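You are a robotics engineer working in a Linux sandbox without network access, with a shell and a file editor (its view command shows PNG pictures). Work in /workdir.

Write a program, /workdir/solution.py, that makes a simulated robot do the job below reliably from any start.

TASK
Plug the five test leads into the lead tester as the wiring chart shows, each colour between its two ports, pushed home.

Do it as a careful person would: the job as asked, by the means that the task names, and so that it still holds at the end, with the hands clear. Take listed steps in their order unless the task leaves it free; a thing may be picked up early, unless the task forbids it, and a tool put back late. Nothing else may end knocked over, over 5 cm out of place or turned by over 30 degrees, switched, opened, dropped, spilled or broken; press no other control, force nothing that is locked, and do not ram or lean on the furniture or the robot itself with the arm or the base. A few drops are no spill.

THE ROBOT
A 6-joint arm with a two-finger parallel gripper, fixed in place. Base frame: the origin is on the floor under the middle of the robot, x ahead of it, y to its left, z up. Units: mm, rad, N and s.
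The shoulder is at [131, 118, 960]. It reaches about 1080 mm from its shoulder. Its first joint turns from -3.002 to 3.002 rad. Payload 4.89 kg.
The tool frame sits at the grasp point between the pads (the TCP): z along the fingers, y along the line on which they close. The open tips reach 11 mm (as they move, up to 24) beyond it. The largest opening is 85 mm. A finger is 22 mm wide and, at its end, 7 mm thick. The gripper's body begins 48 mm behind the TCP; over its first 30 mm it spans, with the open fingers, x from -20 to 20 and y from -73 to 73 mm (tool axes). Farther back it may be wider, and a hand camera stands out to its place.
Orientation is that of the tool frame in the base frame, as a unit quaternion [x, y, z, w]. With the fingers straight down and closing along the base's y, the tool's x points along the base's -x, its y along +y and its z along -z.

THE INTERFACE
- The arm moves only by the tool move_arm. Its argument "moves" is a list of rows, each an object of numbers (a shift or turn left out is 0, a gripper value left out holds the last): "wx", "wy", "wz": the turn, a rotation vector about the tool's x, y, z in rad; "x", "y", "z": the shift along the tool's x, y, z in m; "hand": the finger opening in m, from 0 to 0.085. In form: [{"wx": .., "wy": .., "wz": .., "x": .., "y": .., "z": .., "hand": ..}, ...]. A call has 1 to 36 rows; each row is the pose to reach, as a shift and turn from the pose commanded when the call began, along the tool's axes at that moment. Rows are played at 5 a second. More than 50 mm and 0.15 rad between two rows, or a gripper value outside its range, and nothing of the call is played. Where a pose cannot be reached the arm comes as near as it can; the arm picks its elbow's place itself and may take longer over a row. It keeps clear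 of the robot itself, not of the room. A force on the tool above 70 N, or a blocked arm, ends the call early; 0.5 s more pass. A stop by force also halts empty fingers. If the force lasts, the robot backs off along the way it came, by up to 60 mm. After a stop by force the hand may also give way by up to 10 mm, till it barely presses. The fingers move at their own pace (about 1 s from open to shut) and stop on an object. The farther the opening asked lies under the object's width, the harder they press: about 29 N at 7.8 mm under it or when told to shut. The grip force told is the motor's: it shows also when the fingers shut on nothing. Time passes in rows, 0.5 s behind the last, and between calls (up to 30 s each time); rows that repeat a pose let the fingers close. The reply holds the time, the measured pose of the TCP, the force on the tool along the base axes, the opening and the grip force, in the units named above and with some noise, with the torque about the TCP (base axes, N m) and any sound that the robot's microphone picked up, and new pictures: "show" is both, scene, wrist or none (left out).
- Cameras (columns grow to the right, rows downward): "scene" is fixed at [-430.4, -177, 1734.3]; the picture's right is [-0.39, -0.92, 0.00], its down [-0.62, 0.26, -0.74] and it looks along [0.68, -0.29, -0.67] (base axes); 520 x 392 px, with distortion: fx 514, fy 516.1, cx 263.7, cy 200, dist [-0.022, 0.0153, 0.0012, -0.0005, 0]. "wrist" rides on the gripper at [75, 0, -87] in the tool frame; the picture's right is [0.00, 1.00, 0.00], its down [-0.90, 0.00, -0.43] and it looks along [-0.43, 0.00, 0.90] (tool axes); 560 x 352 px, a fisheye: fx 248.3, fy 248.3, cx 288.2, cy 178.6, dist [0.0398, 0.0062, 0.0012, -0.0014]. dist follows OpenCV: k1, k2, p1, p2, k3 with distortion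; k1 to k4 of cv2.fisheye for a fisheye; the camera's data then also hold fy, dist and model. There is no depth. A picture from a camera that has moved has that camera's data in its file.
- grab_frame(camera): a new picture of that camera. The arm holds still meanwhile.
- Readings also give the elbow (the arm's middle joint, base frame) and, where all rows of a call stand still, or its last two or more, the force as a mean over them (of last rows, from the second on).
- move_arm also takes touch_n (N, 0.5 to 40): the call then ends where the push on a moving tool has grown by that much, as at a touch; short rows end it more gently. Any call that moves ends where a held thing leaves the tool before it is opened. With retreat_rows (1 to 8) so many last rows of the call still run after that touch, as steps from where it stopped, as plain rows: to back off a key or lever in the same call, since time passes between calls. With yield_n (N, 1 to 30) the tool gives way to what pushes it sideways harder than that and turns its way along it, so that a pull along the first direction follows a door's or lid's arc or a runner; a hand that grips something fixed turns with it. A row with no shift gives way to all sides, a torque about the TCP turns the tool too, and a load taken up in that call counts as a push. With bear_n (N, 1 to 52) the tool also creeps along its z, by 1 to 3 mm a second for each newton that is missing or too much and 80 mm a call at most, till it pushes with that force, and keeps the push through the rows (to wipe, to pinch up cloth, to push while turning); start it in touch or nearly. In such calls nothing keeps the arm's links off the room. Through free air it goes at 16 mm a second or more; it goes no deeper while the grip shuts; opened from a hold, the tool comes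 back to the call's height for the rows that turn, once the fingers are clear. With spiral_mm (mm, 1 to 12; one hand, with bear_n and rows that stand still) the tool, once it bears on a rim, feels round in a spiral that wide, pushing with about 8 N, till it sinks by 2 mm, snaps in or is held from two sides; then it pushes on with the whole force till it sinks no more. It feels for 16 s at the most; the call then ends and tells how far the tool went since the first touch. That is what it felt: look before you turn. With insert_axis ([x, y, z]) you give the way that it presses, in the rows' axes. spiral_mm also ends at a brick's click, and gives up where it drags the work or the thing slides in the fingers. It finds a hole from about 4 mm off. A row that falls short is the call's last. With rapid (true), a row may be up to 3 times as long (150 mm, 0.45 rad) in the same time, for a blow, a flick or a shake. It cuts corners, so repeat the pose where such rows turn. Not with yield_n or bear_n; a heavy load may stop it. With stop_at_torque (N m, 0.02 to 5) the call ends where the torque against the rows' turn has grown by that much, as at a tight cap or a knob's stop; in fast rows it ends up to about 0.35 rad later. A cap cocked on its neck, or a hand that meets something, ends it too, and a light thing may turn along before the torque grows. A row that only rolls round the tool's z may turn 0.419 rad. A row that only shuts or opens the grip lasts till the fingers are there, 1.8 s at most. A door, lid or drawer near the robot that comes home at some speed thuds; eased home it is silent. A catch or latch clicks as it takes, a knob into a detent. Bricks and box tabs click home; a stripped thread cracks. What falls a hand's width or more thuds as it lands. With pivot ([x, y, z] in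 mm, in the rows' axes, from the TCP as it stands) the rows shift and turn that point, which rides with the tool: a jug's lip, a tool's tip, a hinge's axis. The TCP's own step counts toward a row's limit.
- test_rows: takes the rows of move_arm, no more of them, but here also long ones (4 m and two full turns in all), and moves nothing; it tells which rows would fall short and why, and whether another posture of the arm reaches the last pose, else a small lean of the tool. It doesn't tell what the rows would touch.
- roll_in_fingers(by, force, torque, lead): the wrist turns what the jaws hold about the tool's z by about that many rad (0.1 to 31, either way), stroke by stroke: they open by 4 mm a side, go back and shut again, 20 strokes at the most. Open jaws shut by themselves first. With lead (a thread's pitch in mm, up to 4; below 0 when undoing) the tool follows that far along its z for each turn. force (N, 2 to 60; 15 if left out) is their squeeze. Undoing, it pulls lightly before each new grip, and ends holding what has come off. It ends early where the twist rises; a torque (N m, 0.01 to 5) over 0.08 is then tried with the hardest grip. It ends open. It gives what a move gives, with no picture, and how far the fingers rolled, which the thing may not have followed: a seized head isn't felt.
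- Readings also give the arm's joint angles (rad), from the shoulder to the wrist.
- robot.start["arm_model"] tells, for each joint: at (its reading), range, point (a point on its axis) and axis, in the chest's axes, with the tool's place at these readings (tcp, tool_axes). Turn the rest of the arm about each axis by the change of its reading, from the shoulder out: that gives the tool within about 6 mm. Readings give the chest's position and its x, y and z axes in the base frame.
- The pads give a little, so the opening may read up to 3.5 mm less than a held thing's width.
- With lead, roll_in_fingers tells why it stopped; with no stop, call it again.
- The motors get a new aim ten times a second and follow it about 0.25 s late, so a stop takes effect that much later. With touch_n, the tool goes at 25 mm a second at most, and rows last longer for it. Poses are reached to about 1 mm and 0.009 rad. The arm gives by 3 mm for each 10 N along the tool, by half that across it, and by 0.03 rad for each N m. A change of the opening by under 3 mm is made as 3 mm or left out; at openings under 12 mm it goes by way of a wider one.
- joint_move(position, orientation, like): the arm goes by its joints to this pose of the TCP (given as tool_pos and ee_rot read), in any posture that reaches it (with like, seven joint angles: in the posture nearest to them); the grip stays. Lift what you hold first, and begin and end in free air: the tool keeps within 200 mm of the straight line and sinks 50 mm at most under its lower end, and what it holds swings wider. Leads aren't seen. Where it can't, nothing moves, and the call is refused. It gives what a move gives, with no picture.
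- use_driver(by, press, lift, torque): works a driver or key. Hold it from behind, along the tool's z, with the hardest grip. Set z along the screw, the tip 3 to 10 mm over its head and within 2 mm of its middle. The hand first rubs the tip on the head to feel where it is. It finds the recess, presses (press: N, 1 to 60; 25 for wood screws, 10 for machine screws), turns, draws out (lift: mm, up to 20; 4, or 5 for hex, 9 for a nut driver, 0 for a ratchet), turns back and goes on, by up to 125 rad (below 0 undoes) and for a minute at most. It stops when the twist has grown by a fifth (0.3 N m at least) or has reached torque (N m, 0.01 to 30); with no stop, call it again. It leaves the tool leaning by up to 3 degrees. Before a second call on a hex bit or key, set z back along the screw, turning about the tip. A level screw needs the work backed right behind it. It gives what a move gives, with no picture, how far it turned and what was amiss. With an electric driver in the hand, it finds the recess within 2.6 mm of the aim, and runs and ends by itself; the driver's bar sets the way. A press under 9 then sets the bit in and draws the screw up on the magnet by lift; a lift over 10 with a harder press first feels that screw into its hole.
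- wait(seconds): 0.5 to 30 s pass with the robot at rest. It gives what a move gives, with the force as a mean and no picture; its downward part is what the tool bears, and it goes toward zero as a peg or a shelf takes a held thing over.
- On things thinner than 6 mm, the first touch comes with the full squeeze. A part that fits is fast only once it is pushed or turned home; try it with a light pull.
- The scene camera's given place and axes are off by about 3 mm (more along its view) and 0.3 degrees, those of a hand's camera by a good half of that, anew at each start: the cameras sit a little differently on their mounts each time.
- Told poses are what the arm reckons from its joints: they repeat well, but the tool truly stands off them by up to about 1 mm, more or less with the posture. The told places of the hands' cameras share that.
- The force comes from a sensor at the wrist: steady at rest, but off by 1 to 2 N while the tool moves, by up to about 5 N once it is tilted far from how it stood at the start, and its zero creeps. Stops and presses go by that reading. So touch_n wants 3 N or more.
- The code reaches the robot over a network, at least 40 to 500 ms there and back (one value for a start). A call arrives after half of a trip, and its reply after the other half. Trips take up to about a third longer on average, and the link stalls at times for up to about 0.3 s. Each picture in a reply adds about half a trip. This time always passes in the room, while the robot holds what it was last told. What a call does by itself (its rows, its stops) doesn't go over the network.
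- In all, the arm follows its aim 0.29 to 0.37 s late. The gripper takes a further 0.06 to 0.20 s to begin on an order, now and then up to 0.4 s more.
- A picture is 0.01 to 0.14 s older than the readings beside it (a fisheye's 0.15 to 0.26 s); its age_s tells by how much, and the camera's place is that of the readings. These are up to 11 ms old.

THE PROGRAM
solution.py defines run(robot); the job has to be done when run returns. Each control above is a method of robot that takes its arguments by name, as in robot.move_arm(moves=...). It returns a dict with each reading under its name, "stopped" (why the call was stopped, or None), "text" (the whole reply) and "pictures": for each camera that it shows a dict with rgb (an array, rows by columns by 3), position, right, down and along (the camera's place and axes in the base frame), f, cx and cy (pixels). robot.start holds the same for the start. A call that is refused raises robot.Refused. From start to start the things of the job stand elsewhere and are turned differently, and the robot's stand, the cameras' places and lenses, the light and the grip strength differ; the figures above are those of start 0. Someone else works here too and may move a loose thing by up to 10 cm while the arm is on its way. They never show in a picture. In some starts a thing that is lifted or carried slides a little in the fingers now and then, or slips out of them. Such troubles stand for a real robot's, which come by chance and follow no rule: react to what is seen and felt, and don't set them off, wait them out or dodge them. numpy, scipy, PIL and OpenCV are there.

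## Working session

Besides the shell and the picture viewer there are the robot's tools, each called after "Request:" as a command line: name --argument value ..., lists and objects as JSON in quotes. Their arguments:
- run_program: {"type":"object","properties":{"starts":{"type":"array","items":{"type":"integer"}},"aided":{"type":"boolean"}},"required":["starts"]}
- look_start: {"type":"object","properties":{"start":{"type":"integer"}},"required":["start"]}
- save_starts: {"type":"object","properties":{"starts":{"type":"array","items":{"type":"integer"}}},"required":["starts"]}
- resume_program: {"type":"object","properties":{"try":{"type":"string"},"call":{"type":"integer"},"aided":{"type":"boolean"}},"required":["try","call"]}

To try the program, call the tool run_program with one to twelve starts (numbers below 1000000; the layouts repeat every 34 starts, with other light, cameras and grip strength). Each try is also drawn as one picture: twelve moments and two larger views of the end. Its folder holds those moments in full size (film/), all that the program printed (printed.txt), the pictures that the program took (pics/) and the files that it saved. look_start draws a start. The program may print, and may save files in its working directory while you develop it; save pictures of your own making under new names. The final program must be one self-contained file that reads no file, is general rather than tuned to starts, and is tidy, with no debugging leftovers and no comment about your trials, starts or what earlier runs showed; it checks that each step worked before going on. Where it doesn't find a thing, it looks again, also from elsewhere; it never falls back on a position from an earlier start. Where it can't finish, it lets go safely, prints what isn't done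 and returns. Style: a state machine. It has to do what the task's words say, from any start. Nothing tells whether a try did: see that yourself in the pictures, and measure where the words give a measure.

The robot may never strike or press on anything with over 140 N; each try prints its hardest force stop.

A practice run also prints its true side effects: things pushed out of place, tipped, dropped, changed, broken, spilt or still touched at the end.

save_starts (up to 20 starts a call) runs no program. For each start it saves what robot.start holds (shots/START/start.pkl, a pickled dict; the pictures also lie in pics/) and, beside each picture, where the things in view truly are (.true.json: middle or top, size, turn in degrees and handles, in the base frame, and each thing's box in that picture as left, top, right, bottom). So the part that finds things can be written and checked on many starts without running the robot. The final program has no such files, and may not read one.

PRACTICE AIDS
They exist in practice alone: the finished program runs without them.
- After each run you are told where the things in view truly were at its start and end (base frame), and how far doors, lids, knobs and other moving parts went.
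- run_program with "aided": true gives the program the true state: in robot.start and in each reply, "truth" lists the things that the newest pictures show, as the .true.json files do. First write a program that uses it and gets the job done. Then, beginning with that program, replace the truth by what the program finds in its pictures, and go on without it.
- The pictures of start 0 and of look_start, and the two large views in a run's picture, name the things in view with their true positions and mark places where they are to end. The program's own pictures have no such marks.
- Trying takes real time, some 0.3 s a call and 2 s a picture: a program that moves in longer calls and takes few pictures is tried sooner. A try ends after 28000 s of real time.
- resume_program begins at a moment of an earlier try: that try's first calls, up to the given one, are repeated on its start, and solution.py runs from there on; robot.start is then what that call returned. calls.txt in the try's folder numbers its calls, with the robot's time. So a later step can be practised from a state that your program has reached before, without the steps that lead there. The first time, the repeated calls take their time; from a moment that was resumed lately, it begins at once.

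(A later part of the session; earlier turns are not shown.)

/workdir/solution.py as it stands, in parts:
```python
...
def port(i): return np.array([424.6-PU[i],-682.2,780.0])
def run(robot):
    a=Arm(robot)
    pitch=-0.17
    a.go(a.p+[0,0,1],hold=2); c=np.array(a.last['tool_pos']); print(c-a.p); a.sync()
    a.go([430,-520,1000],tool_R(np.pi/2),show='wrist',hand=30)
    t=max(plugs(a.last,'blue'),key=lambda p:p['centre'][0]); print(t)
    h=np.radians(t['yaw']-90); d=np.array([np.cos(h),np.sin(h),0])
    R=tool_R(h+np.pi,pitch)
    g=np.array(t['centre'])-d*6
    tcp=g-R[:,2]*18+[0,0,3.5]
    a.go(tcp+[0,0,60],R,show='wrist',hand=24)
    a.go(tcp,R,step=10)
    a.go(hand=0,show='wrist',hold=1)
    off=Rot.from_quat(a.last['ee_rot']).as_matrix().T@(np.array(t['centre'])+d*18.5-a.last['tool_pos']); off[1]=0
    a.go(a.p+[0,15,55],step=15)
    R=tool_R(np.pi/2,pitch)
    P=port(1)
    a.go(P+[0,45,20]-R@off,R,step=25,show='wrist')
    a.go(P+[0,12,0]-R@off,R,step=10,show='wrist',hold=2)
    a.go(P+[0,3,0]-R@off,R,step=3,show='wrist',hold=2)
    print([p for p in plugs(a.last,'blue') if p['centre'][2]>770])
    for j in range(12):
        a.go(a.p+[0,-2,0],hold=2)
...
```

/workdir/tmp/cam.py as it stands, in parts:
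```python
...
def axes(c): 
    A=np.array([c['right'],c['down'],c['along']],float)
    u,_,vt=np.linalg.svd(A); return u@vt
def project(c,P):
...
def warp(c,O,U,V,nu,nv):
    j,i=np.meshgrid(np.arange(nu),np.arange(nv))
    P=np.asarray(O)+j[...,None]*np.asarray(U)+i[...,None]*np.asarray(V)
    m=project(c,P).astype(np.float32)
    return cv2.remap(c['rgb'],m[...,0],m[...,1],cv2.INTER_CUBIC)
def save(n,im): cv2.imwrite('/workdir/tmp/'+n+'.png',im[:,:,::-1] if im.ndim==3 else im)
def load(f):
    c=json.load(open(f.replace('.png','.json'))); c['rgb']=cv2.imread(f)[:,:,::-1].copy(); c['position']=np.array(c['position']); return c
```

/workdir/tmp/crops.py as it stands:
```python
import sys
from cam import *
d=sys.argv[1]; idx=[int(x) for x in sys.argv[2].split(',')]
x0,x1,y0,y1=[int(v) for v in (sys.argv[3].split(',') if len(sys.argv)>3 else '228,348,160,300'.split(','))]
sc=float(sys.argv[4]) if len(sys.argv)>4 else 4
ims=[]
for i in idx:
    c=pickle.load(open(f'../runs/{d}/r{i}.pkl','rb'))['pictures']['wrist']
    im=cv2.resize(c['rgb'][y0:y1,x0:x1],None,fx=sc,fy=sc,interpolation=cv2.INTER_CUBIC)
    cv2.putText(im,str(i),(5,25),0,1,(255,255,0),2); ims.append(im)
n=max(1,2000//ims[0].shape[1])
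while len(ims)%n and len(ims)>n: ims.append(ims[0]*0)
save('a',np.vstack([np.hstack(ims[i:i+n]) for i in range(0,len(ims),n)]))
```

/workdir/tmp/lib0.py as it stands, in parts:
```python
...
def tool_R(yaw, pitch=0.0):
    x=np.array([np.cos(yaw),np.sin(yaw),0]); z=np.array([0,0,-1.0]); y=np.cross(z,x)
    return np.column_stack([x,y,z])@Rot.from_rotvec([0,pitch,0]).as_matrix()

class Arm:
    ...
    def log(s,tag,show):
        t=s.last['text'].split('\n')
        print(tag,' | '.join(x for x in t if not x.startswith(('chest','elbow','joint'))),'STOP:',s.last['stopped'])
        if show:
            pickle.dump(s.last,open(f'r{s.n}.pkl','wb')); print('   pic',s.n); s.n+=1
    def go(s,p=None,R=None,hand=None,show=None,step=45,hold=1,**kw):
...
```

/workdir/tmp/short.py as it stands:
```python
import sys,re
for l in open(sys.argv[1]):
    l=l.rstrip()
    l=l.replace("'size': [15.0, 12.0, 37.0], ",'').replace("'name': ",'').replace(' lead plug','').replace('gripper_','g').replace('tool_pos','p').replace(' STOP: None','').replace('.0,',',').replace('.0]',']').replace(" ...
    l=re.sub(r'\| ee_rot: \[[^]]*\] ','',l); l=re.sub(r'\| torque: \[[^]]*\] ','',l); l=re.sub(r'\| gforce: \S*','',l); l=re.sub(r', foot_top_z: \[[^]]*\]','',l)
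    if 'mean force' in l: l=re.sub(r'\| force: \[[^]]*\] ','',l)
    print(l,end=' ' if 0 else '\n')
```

```bash
cd /workdir; python3 tmp/short.py runs/007_start0/printed.txt | cut -c1-200 | head -45; cd tmp;  python3 crops.py 007_start0 1,2,3,4,5,6 228,348,150,290 4
```

```text
GO [ 429.6 -564.9  959.4] t: 329.4 | p: [429.5, -565.5, 959.3] | mean force: [-0.75, -0.67, -0.69] | gwidth: 28.1 
[-0.1 -0.6 -0.1]
GO [ 430. -520. 1000.] t: 331.0 | p: [430.6, -520, 1000.2] | force: [0.2, -0.6, -0.7] | gwidth: 30.8 
   pic 0
{blue, centre: [502, -645, 746], yaw: 45, tilt: 90}
GO [ 495.6 -638.6  827.2] t: 333.4 | p: [495.5, -638.2, 826.7] | force: [0.7, 0.1, 0.1] | gwidth: 24.0 
   pic 1
GO [ 495.6 -638.6  767.2] t: 335.8 | p: [495.8, -638.2, 767.6] | force: [0.7, -0.4, 0.8] | gwidth: 24.0 
GO [ 495.6 -638.6  767.2] t: 337.6 | p: [495.8, -638.2, 767.6] | mean force: [0.42, -0.58, 0.58] | gwidth: 14.9 
   pic 2
GO [ 495.6 -623.6  822.2] t: 339.6 | p: [496, -623.6, 822.4] | force: [0.8, -0.1, -1.2] | gwidth: 14.9 
GO [ 588.6 -609.6  821.7] t: 341.9 | p: [588.6, -609.2, 822.2] | force: [0.3, -0.8, -0.4] | gwidth: 15.1 
   pic 3
GO [ 588.6 -642.6  801.7] t: 344.2 | p: [588.7, -642.3, 801.4] | mean force: [0.68, -0.01, -0.41] | gwidth: 14.9 
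   pic 4
GO [ 588.6 -651.6  801.7] t: 346.2 | p: [588.5, -651.2, 802] | mean force: [0.38, 0.01, -0.35] | gwidth: 14.9 
   pic 5
[{blue, centre: [589, -659, 781], yaw: 1, tilt: 90}]
GO [ 588.6 -653.6  801.7] t: 347.8 | p: [588.8, -653.5, 802] | mean force: [0.07, 0.17, -0.42] | gwidth: 14.9 
GO [ 588.6 -655.6  801.7] t: 349.3 | p: [588.3, -655.2, 801.5] | mean force: [-0.68, 0.84, -0.68] | gwidth: 14.9 
GO [ 588.6 -657.6  801.7] t: 350.8 | p: [588, -656.2, 801.3] | mean force: [-1.63, 2.54, 0.19] | gwidth: 14.9 
GO [ 588.6 -659.6  801.7] t: 352.3 | p: [588.5, -657.1, 801.3] | mean force: [-3.1, 5.33, -1.52] | gwidth: 14.9 
GO [ 588.6 -661.6  801.7] t: 353.8 | p: [588.1, -659.1, 801.8] | mean force: [-3.2, 8.37, -1.72] | gwidth: 14.9 
GO [ 588.6 -663.6  801.7] t: 355.4 | p: [588.3, -659.9, 801.7] | mean force: [-2.97, 11.2, -1.57] | gwidth: 14.9 
GO [ 588.6 -665.6  801.7] t: 356.9 | p: [588.4, -660.6, 801.9] | mean force: [-5.12, 15.01, 1.23] | gwidth: 14.9 
GO [ 588.6 -667.6  801.7] t: 358.4 | p: [588.3, -664.4, 801.5] | mean force: [-2.48, 8.68, -1.68] | gwidth: 14.9  | heard: snap
GO [ 588.6 -669.6  801.7] t: 359.9 | p: [588.3, -664.6, 801.6] | mean force: [-2.72, 12.67, -0.95] | gwidth: 14.9 
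GO [ 588.6 -671.6  801.7] t: 361.4 | p: [588.4, -664.8, 801.7] | mean force: [-4.54, 19.78, 0.16] | gwidth: 14.9 
GO [ 588.6 -673.6  801.7] t: 363.1 | p: [588.3, -665.1, 801.7] | mean force: [-5.79, 26, 1.39] | gwidth: 14.9 
GO [ 588.6 -673.6  801.7] t: 364.4 | p: [588.3, -665.1, 801.7] | mean force: [-5.65, 26.15, 1.38] | gwidth: 14.9 
   pic 6
[{blue, centre: [589, -673, 780], yaw: 0, tilt: 89}]
GO [ 588.6 -672.1  801.7] t: 366.1 | p: [588.2, -665, 801.6] | mean force: [-4.46, 20.77, 0.03] | gwidth: 14.9 
GO [ 588.6 -670.6  801.7] t: 367.6 | p: [588.2, -665, 801.6] | mean force: [-4.47, 17.51, -0.37] | gwidth: 14.9 
GO [ 588.6 -669.1  801.7] t: 369.1 | p: [588.2, -664.9, 801.5] | mean force: [-2.32, 13.08, -1.1] | gwidth: 14.9 
GO [ 588.6 -667.6  801.7] t: 370.6 | p: [588.2, -664.8, 801.4] | mean force: [-2.99, 8.68, -1.68] | gwidth: 14.9 
GO [ 588.6 -666.1  801.7] t: 372.1 | p: [588.1, -664.7, 801.3] | mean force: [-1.09, 4.38, -2.39] | gwidth: 14.9 
GO [ 588.6 -664.6  801.7] t: 373.6 | p: [588.2, -664.6, 801.3] | mean force: [-1.35, 1.76, -2.67] | gwidth: 14.9 
GO [ 588.6 -663.1  801.7] t: 375.2 | p: [588.3, -664.3, 801.2] | mean force: [0.33, -4.75, -3.82] | gwidth: 14.9 
GO [ 588.6 -661.6  801.7] t: 376.7 | p: [588.3, -663.9, 801.1] | mean force: [1.63, -7.88, -4.3] | gwidth: 14.9 
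GO [ 588.6 -660.1  801.7] t: 378.2 | p: [588.3, -662.7, 801.2] | mean force: [0.73, -8.04, -3.54] | gwidth: 14.9 
GO [ 588.6 -658.6  801.7] t: 379.7 | p: [588.3, -661.4, 801.3] | mean force: [0.02, -7.88, -3.03] | gwidth: 14.9 
GO [ 588.6 -657.1  801.7] t: 381.2 | p: [588.4, -656.2, 801.5] | mean force: [-1.62, 0.12, -3.49] | gwidth: 14.9  | heard: pop
GO [ 588.6 -655.6  801.7] t: 382.7 | p: [588.7, -655.4, 801.6] | mean force: [-1.7, 0.62, -3.48] | gwidth: 14.9 
GO [ 588.6 -654.1  801.7] t: 384.2 | p: [588.8, -653.9, 802.8] | mean force: [0.59, 0.13, -0.35] | gwidth: 14.9 
```

View /workdir/tmp/a.png

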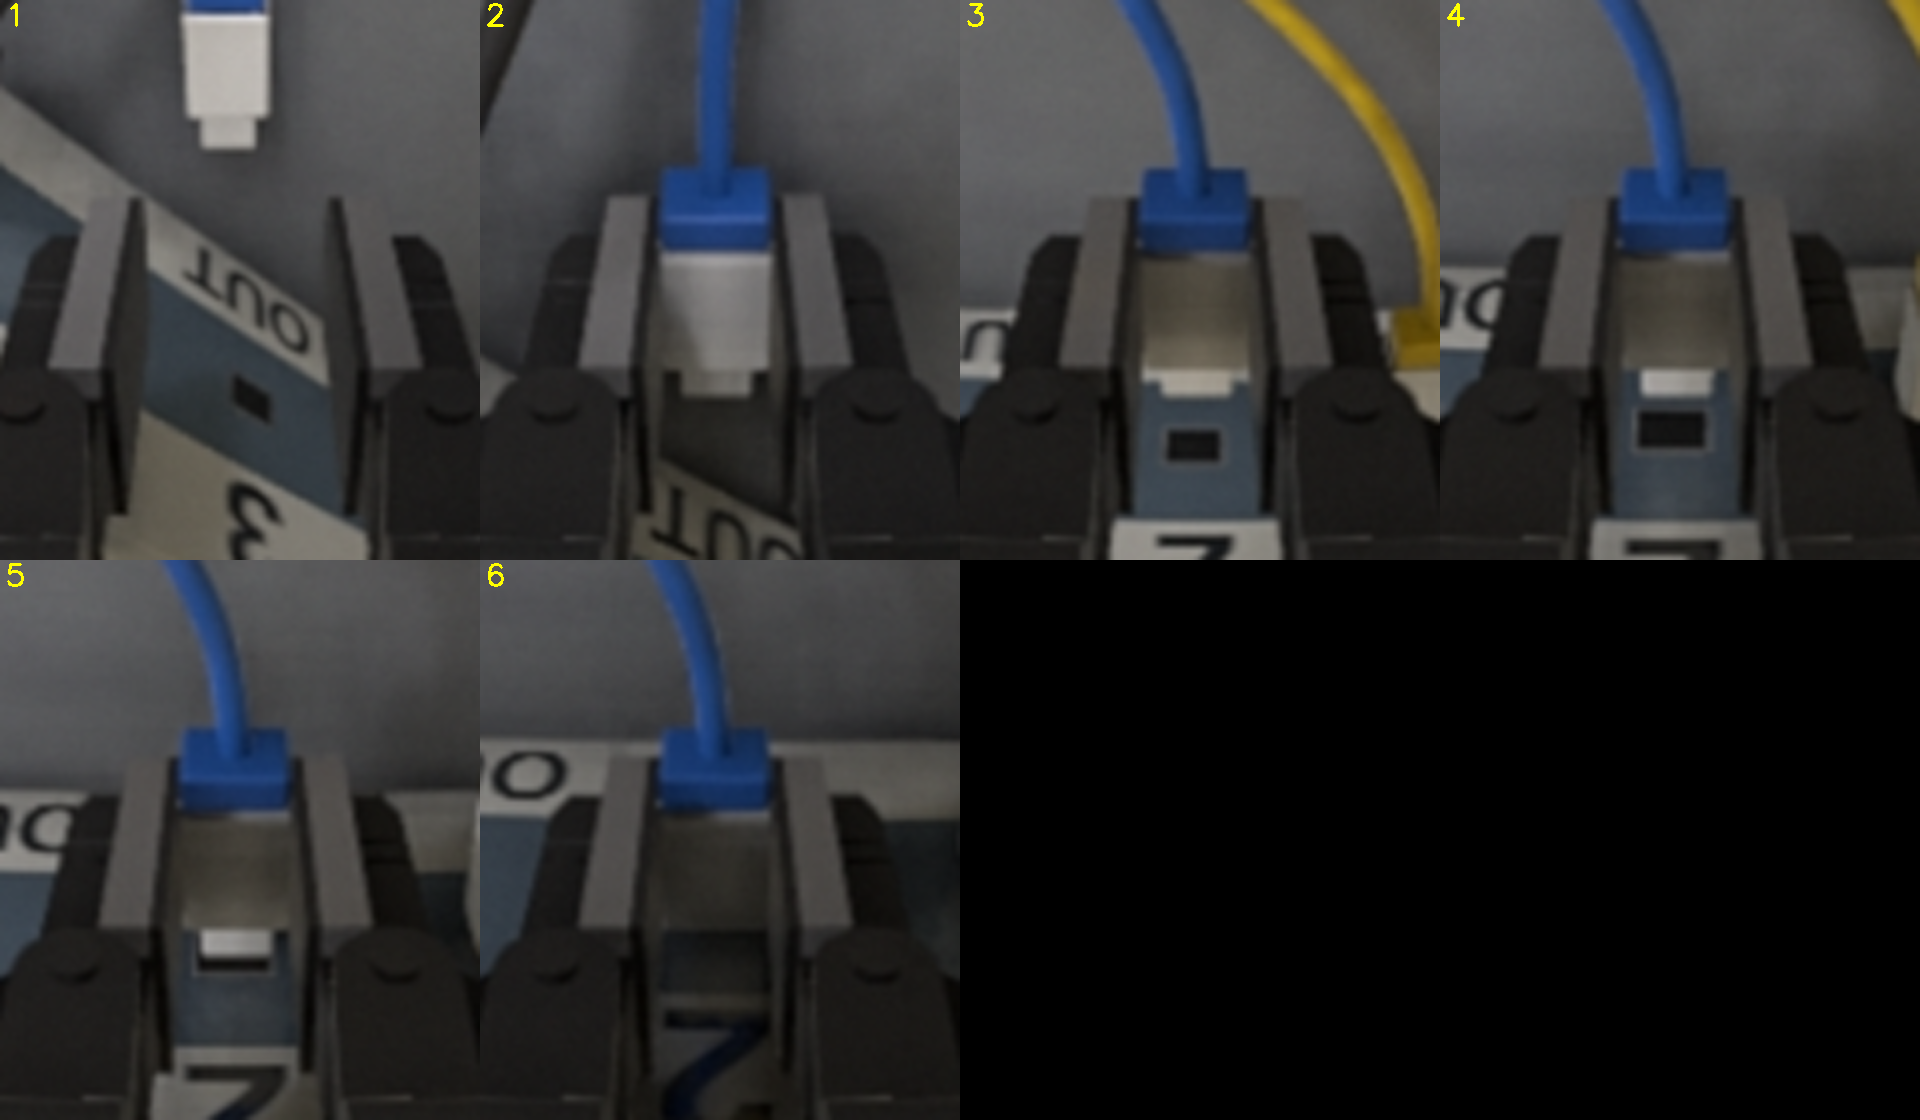

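```bash
cd /workdir/tmp; python3 - <<'E'
from cam import *
C=[pickle.load(open(f'../runs/004_start0/r{i}.pkl','rb'))['pictures']['wrist'] for i in range(7)]
s=0.4
a=warp(C[1],[424.3+300,-682.2-200,822],[-s,0,0],[0,s,0],1500,650)
S=pickle.load(open('../shots/23/start.pkl','rb'))['pictures']['scene']
b=cv2.resize(S['rgb'][0:200,100:350],None,fx=6,fy=4,interpolation=cv2.INTER_CUBIC)
save('a',np.vstack([a,b]))
E
```

```text
(no output)
```

View /workdir/tmp/a.png

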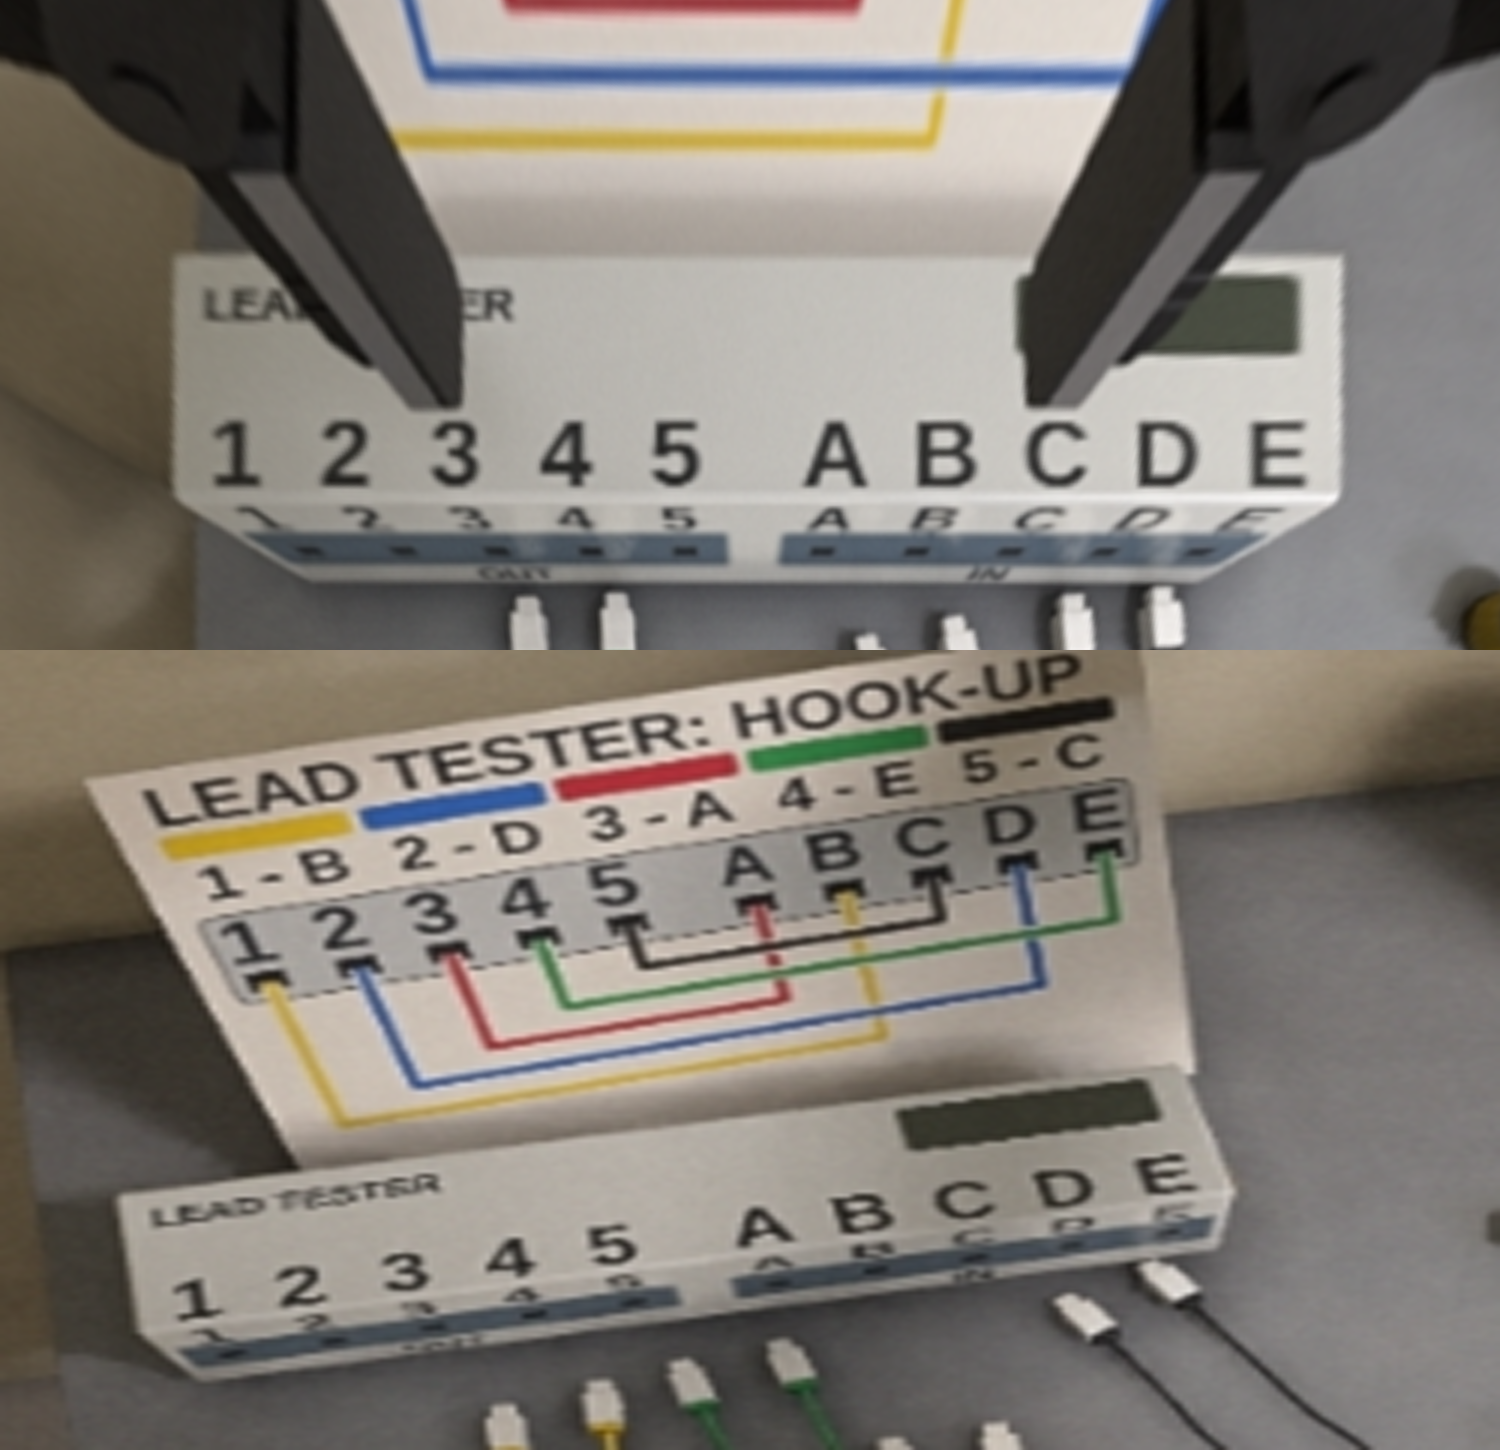

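```bash
cd /workdir/tmp; cat > rough.py <<'E'
from cam import *
import time
PORT_U=np.array([-208,-164,-120,-76,-32,32,76,120,164,208.])
def lid_template(phi,s):
    g=np.arange(-52,53)*5/s*s
    g=np.arange(-260,261,s)
    X,Y=np.meshgrid(g,g)
    n=X*np.cos(phi)+Y*np.sin(phi); u=-X*np.sin(phi)+Y*np.cos(phi)
    t=np.zeros(X.shape,np.float32)
    box=(abs(u)<233)&(n<0)&(n>-96)
    glyph=(np.abs(u[...,None]-PORT_U).min(-1)<10)&(abs(n+17)<13)
    t[glyph]=-0.7
    t[(abs(u-160)<56)&(abs(n+72)<16)]=-1
    t=cv2.GaussianBlur(t,(0,0),4/s)
    return t,box.astype(np.float32)
def rough(c,z=822):
    s=5
    g=np.arange(-1300,1301,s)
    X,Y=np.meshgrid(g,g); P=np.stack([X,Y,np.full(X.shape,z)],-1)
    uv=project(c,P).astype(np.float32)
    q=(P-c['position'])@axes(c).T
    ok=(q[...,2]>0.6*np.linalg.norm(q,axis=-1))&(uv[...,0]>0)&(uv[...,0]<519)&(uv[...,1]>0)&(uv[...,1]<391)
    L=np.log(c['rgb'].astype(np.float32).mean(2)+10)
    W=cv2.remap(L,uv[...,0],uv[...,1],cv2.INTER_LINEAR,borderMode=cv2.BORDER_REPLICATE)
    W=cv2.GaussianBlur(W,(0,0),0.8)
    D=np.clip(W-cv2.morphologyEx(W,cv2.MORPH_CLOSE,cv2.getStructuringElement(cv2.MORPH_ELLIPSE,(11,11))),-0.6,0)*ok
    D=D.astype(np.float32)
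    out=[]
    for phi in np.radians(np.arange(0,360,3)):
        t,m=lid_template(phi,s)
        N=m.sum(); t=(t-(t*m).sum()/N)*m; t/=np.linalg.norm(t)
        f=lambda a,k:cv2.filter2D(a,-1,k,borderType=cv2.BORDER_CONSTANT)
        var=f(D*D,m)-f(D,m)**2/N
        r=f(D,t)/np.sqrt(np.maximum(var,0)+N*0.003)
        _,v,_,l=cv2.minMaxLoc(r); out.append((v,g[l[0]],g[l[1]],np.degrees(phi)))
    out.sort(reverse=True)
    b=out[0]
    sec=[o for o in out if np.hypot(o[1]-b[1],o[2]-b[2])>80 or abs(o[3]-b[3])>20][0]
    return b,sec
if __name__=='__main__':
  for s in range(34):
    d=pickle.load(open(f'../shots/{s}/start.pkl','rb')); t=time.time()
    b,sec=rough(d['pictures']['scene'])
    T=json.load(open(f'../shots/{s}/pics/000_scene.true.json'))['things']
    P=np.array([x['centre'] for x in T if 'plug' in x['name']])
    print(s,np.round(b,2),np.round(sec,2),P.mean(0)[:2].round(),P[:,1].min(),P[:,1].max()-b[2],(P[:,0].min()-b[1],P[:,0].max()-b[1]),round(time.time()-t,1))
E
python3 rough.py 2>&1 | sed 's/np.float64//g'
```

```text
/workdir/tmp/rough.py:20: RuntimeWarning: overflow encountered in cast
  uv=project(c,P).astype(np.float32)
0 [   0.86  430.   -685.     90.  ] [ 6.70e-01  1.05e+02 -8.30e+02  2.70e+02] [ 443. -606.] -659.0 158.0 ((-217.0), (202.0)) 5.6
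1 [   0.83  475.   -735.     90.  ] [ 6.4e-01  7.7e+02 -5.5e+01  8.4e+01] [ 456. -654.] -708.0 149.0 ((-258.0), (192.0)) 5.7
2 [   0.86  560.   -590.     90.  ] [ 6.90e-01  9.85e+02 -5.35e+02  1.44e+02] [ 574. -524.] -564.0 99.0 ((-259.0), (269.0)) 5.7
3 [ 6.90e-01  6.50e+01 -7.85e+02  2.73e+02] [   0.67  380.   -635.     90.  ] [ 365. -571.] -613.0 254.0 ((48.0), (576.0)) 5.8
4 [   0.84  440.   -645.     90.  ] [ 6.10e-01  1.35e+02 -8.25e+02  2.82e+02] [ 423. -574.] -609.0 92.0 ((-248.0), (227.0)) 6.1
5 [   0.84  470.   -730.     90.  ] [ 6.70e-01  1.50e+02 -8.75e+02  2.70e+02] [ 477. -661.] -712.0 103.0 ((-223.0), (241.0)) 5.6
6 [   0.84  535.   -630.     90.  ] [ 6.70e-01 -5.15e+02 -9.55e+02  2.94e+02] [ 520. -533.] -581.0 160.0 ((-209.0), (184.0)) 5.3
7 [   0.88  475.   -630.     90.  ] [ 6.400e-01 -7.500e+01 -1.155e+03  2.730e+02] [ 441. -574.] -609.0 117.0 ((-277.0), (127.0)) 5.5
8 [   0.83  480.   -685.     90.  ] [ 7.00e-01  1.55e+02 -8.20e+02  2.67e+02] [ 492. -584.] -661.0 170.0 ((-123.0), (207.0)) 6.0
9 [   0.82  385.   -630.     90.  ] [ 6.60e-01  6.50e+01 -7.85e+02  2.73e+02] [ 361. -549.] -589.0 188.0 ((-238.0), (139.0)) 5.8
10 [   0.79  475.   -685.     90.  ] [ 6.80e-01 -4.50e+02 -7.30e+02  2.76e+02] [ 466. -606.] -631.0 96.0 ((-224.0), (213.0)) 5.9
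11 [   0.84  475.   -690.     90.  ] [   0.66 -200.   -605.     96.  ] [ 472. -604.] -648.0 135.0 ((-218.0), (256.0)) 6.3
12 [   0.81  440.   -690.     90.  ] [ 6.80e-01  1.20e+02 -8.45e+02  2.73e+02] [ 418. -628.] -663.0 135.0 ((-262.0), (222.0)) 6.2
13 [   0.87  525.   -680.     90.  ] [ 6.90e-01  2.00e+02 -8.15e+02  2.67e+02] [ 528. -609.] -635.0 108.0 ((-242.0), (225.0)) 6.2
14 [   0.84  475.   -655.     90.  ] [ 6.80e-01  1.45e+02 -7.90e+02  2.67e+02] [ 486. -565.] -601.0 163.0 ((-194.0), (239.0)) 6.3
15 [   0.85  545.   -590.     90.  ] [ 7.00e-01  2.25e+02 -7.40e+02  2.73e+02] [ 527. -515.] -560.0 141.0 ((-241.0), (241.0)) 6.2
16 [   0.82  535.   -580.     90.  ] [  0.62 600.   280.   198.  ] [ 522. -507.] -570.0 145.0 ((-262.0), (215.0)) 6.5
17 [   0.8  425.  -735.    90. ] [6.5e-01 7.4e+02 4.0e+01 8.7e+01] [ 423. -670.] -705.0 127.0 ((-232.0), (244.0)) 6.6
18 [   0.85  485.   -630.     90.  ] [ 6.600e-01  1.105e+03 -1.000e+02  2.970e+02] [ 461. -573.] -600.0 133.0 ((-273.0), (221.0)) 6.5
19 [   0.86  390.   -685.     90.  ] [ 6.000e-01  4.350e+02 -1.255e+03  2.730e+02] [ 364. -610.] -663.0 112.0 ((-250.0), (194.0)) 6.8
20 [   0.83  475.   -685.     90.  ] [ 6.70e-01 -2.10e+02 -9.05e+02  2.94e+02] [ 475. -606.] -661.0 128.0 ((-228.0), (225.0)) 6.4
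21 [   0.85  530.   -580.     90.  ] [ 6.10e-01  2.10e+02 -7.35e+02  2.73e+02] [ 520. -504.] -539.0 135.0 ((-232.0), (207.0)) 6.4
22 [   0.86  425.   -740.     90.  ] [ 7.000e-01  1.050e+02 -1.015e+03  6.900e+01] [ 416. -664.] -710.0 123.0 ((-242.0), (233.0)) 5.8
23 [   0.84  385.   -735.     90.  ] [ 6.10e-01 -1.70e+02 -7.00e+02  1.89e+02] [ 373. -653.] -710.0 139.0 ((-216.0), (186.0)) 5.9
24 [   0.84  425.   -730.     90.  ] [   0.65 -105.    485.    189.  ] [ 427. -655.] -697.0 125.0 ((-248.0), (260.0)) 6.0
25 [   0.88  475.   -730.     90.  ] [ 6.80e-01  1.55e+02 -8.75e+02  2.70e+02] [ 478. -636.] -679.0 140.0 ((-188.0), (231.0)) 5.9
26 [   0.86  425.   -690.     90.  ] [   0.63  160.   -225.    330.  ] [ 435. -597.] -658.0 187.0 ((-213.0), (190.0)) 5.4
27 [   0.86  470.   -680.     90.  ] [ 5.90e-01  1.55e+02 -8.25e+02  2.70e+02] [ 462. -618.] -665.0 155.0 ((-269.0), (211.0)) 5.3
28 [   0.86  385.   -690.     90.  ] [ 7.00e-01  6.50e+01 -8.25e+02  2.67e+02] [ 366. -617.] -663.0 116.0 ((-254.0), (220.0)) 5.5
29 [   0.86  485.   -695.     90.  ] [ 6.90e-01  1.55e+02 -8.20e+02  2.64e+02] [ 467. -619.] -662.0 130.0 ((-267.0), (225.0)) 5.6
30 [   0.87  475.   -630.     90.  ] [   0.64 -160.   -435.    108.  ] [ 477. -566.] -606.0 111.0 ((-200.0), (249.0)) 5.6
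31 [   0.86  470.   -640.     90.  ] [ 6.30e-01  8.55e+02 -8.60e+02  3.51e+02] [ 469. -545.] -604.0 173.0 ((-233.0), (205.0)) 5.7
32 [   0.87  470.   -735.     90.  ] [ 6.40e-01 -2.05e+02 -6.75e+02  1.26e+02] [ 487. -657.] -713.0 154.0 ((-187.0), (213.0)) 5.8
33 [   0.85  520.   -690.     90.  ] [ 6.90e-01  9.05e+02 -6.30e+02  1.50e+02] [ 553. -591.] -652.0 167.0 ((-182.0), (259.0)) 5.7
```

```bash
cd /workdir/tmp; python3 - <<'E'
from cam import *
from scipy.spatial.transform import Rotation as Rot
out=[]
for f in ('007_start0/r1','007_start0/r3'):
    r=pickle.load(open(f'../runs/{f}.pkl','rb')); c=r['pictures']['wrist']
    R=Rot.from_quat(r['ee_rot']).as_matrix(); p=np.array(r['tool_pos'])
    print(R.T@(c['position']-p), axes(c)@R)
    s=0.15
    im=warp(c,p+R@[11,-75,-75],R[:,1]*s,R[:,2]*s,1000,720)
    for v in range(-70,71,10):
        cv2.line(im,(int((v+75)/s),0),(int((v+75)/s),720),(0,255,0) if v else (255,0,0),1)
    for v in range(-70,31,10):
        cv2.line(im,(0,int((v+75)/s)),(1000,int((v+75)/s)),(0,255,0) if v else (255,0,0),1)
    out.append((255*(im/255.)**0.6).astype(np.uint8))
save('a',np.hstack(out))
E
cd /workdir; cat tmp/lib0.py > solution.py; python3 - <<'E'
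src=open('/workdir/tmp/cam.py').read().split('def tri')[0]+open('/workdir/tmp/rough.py').read().split("if __name__")[0].replace('from cam import *','')
open('/workdir/solution.py','a').write(src+'''
def run(robot):
    a=Arm(robot)
    P=np.array([t['centre'] for t in robot.start['truth'] if 'plug' in t['name']])
    b,sec=rough(robot.start['pictures']['scene'])
    if abs(b[3]-90)>10: b=sec
    O=np.array([b[1],b[2],780.]); T=Rot.from_rotvec([0,0,np.radians(b[3])]).as_matrix(); phi=np.radians(b[3])
    print('O',O)
    a.go(O+T@[230,0,220],tool_R(phi,-0.75),show='wrist',hand=85,hold=2)
    a.go(O+T@[60,0,110],tool_R(phi,-0.3),show='wrist',hold=2)
    a.go(O+T@[70,-150,125],tool_R(phi,0.0),show='wrist',hold=2)
    a.go(O+T@[70,0,125],tool_R(phi,0.0),show='wrist',hold=2)
    a.go(O+T@[70,150,125],tool_R(phi,0.0),show='wrist',hold=2)
    a.go(O+T@[45,120,30],tool_R(phi,-0.2),show='wrist',hand=15,hold=2)
''')
E
```

```text
[ 75.51712214  -0.60029252 -86.38526444] [[ 3.27174204e-04  9.99998031e-01 -1.95716404e-03]
 [-9.03122204e-01 -5.44896269e-04 -4.29383264e-01]
 [-4.29383486e-01  1.90804143e-03  9.03120248e-01]]
[ 74.79365629  -0.31491323 -86.26876497] [[-8.43424012e-04  9.99997949e-01  1.84113086e-03]
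 [-9.03752012e-01  2.58617914e-05 -4.28056421e-01]
 [-4.28055591e-01 -2.02495878e-03  9.03750137e-01]]
```

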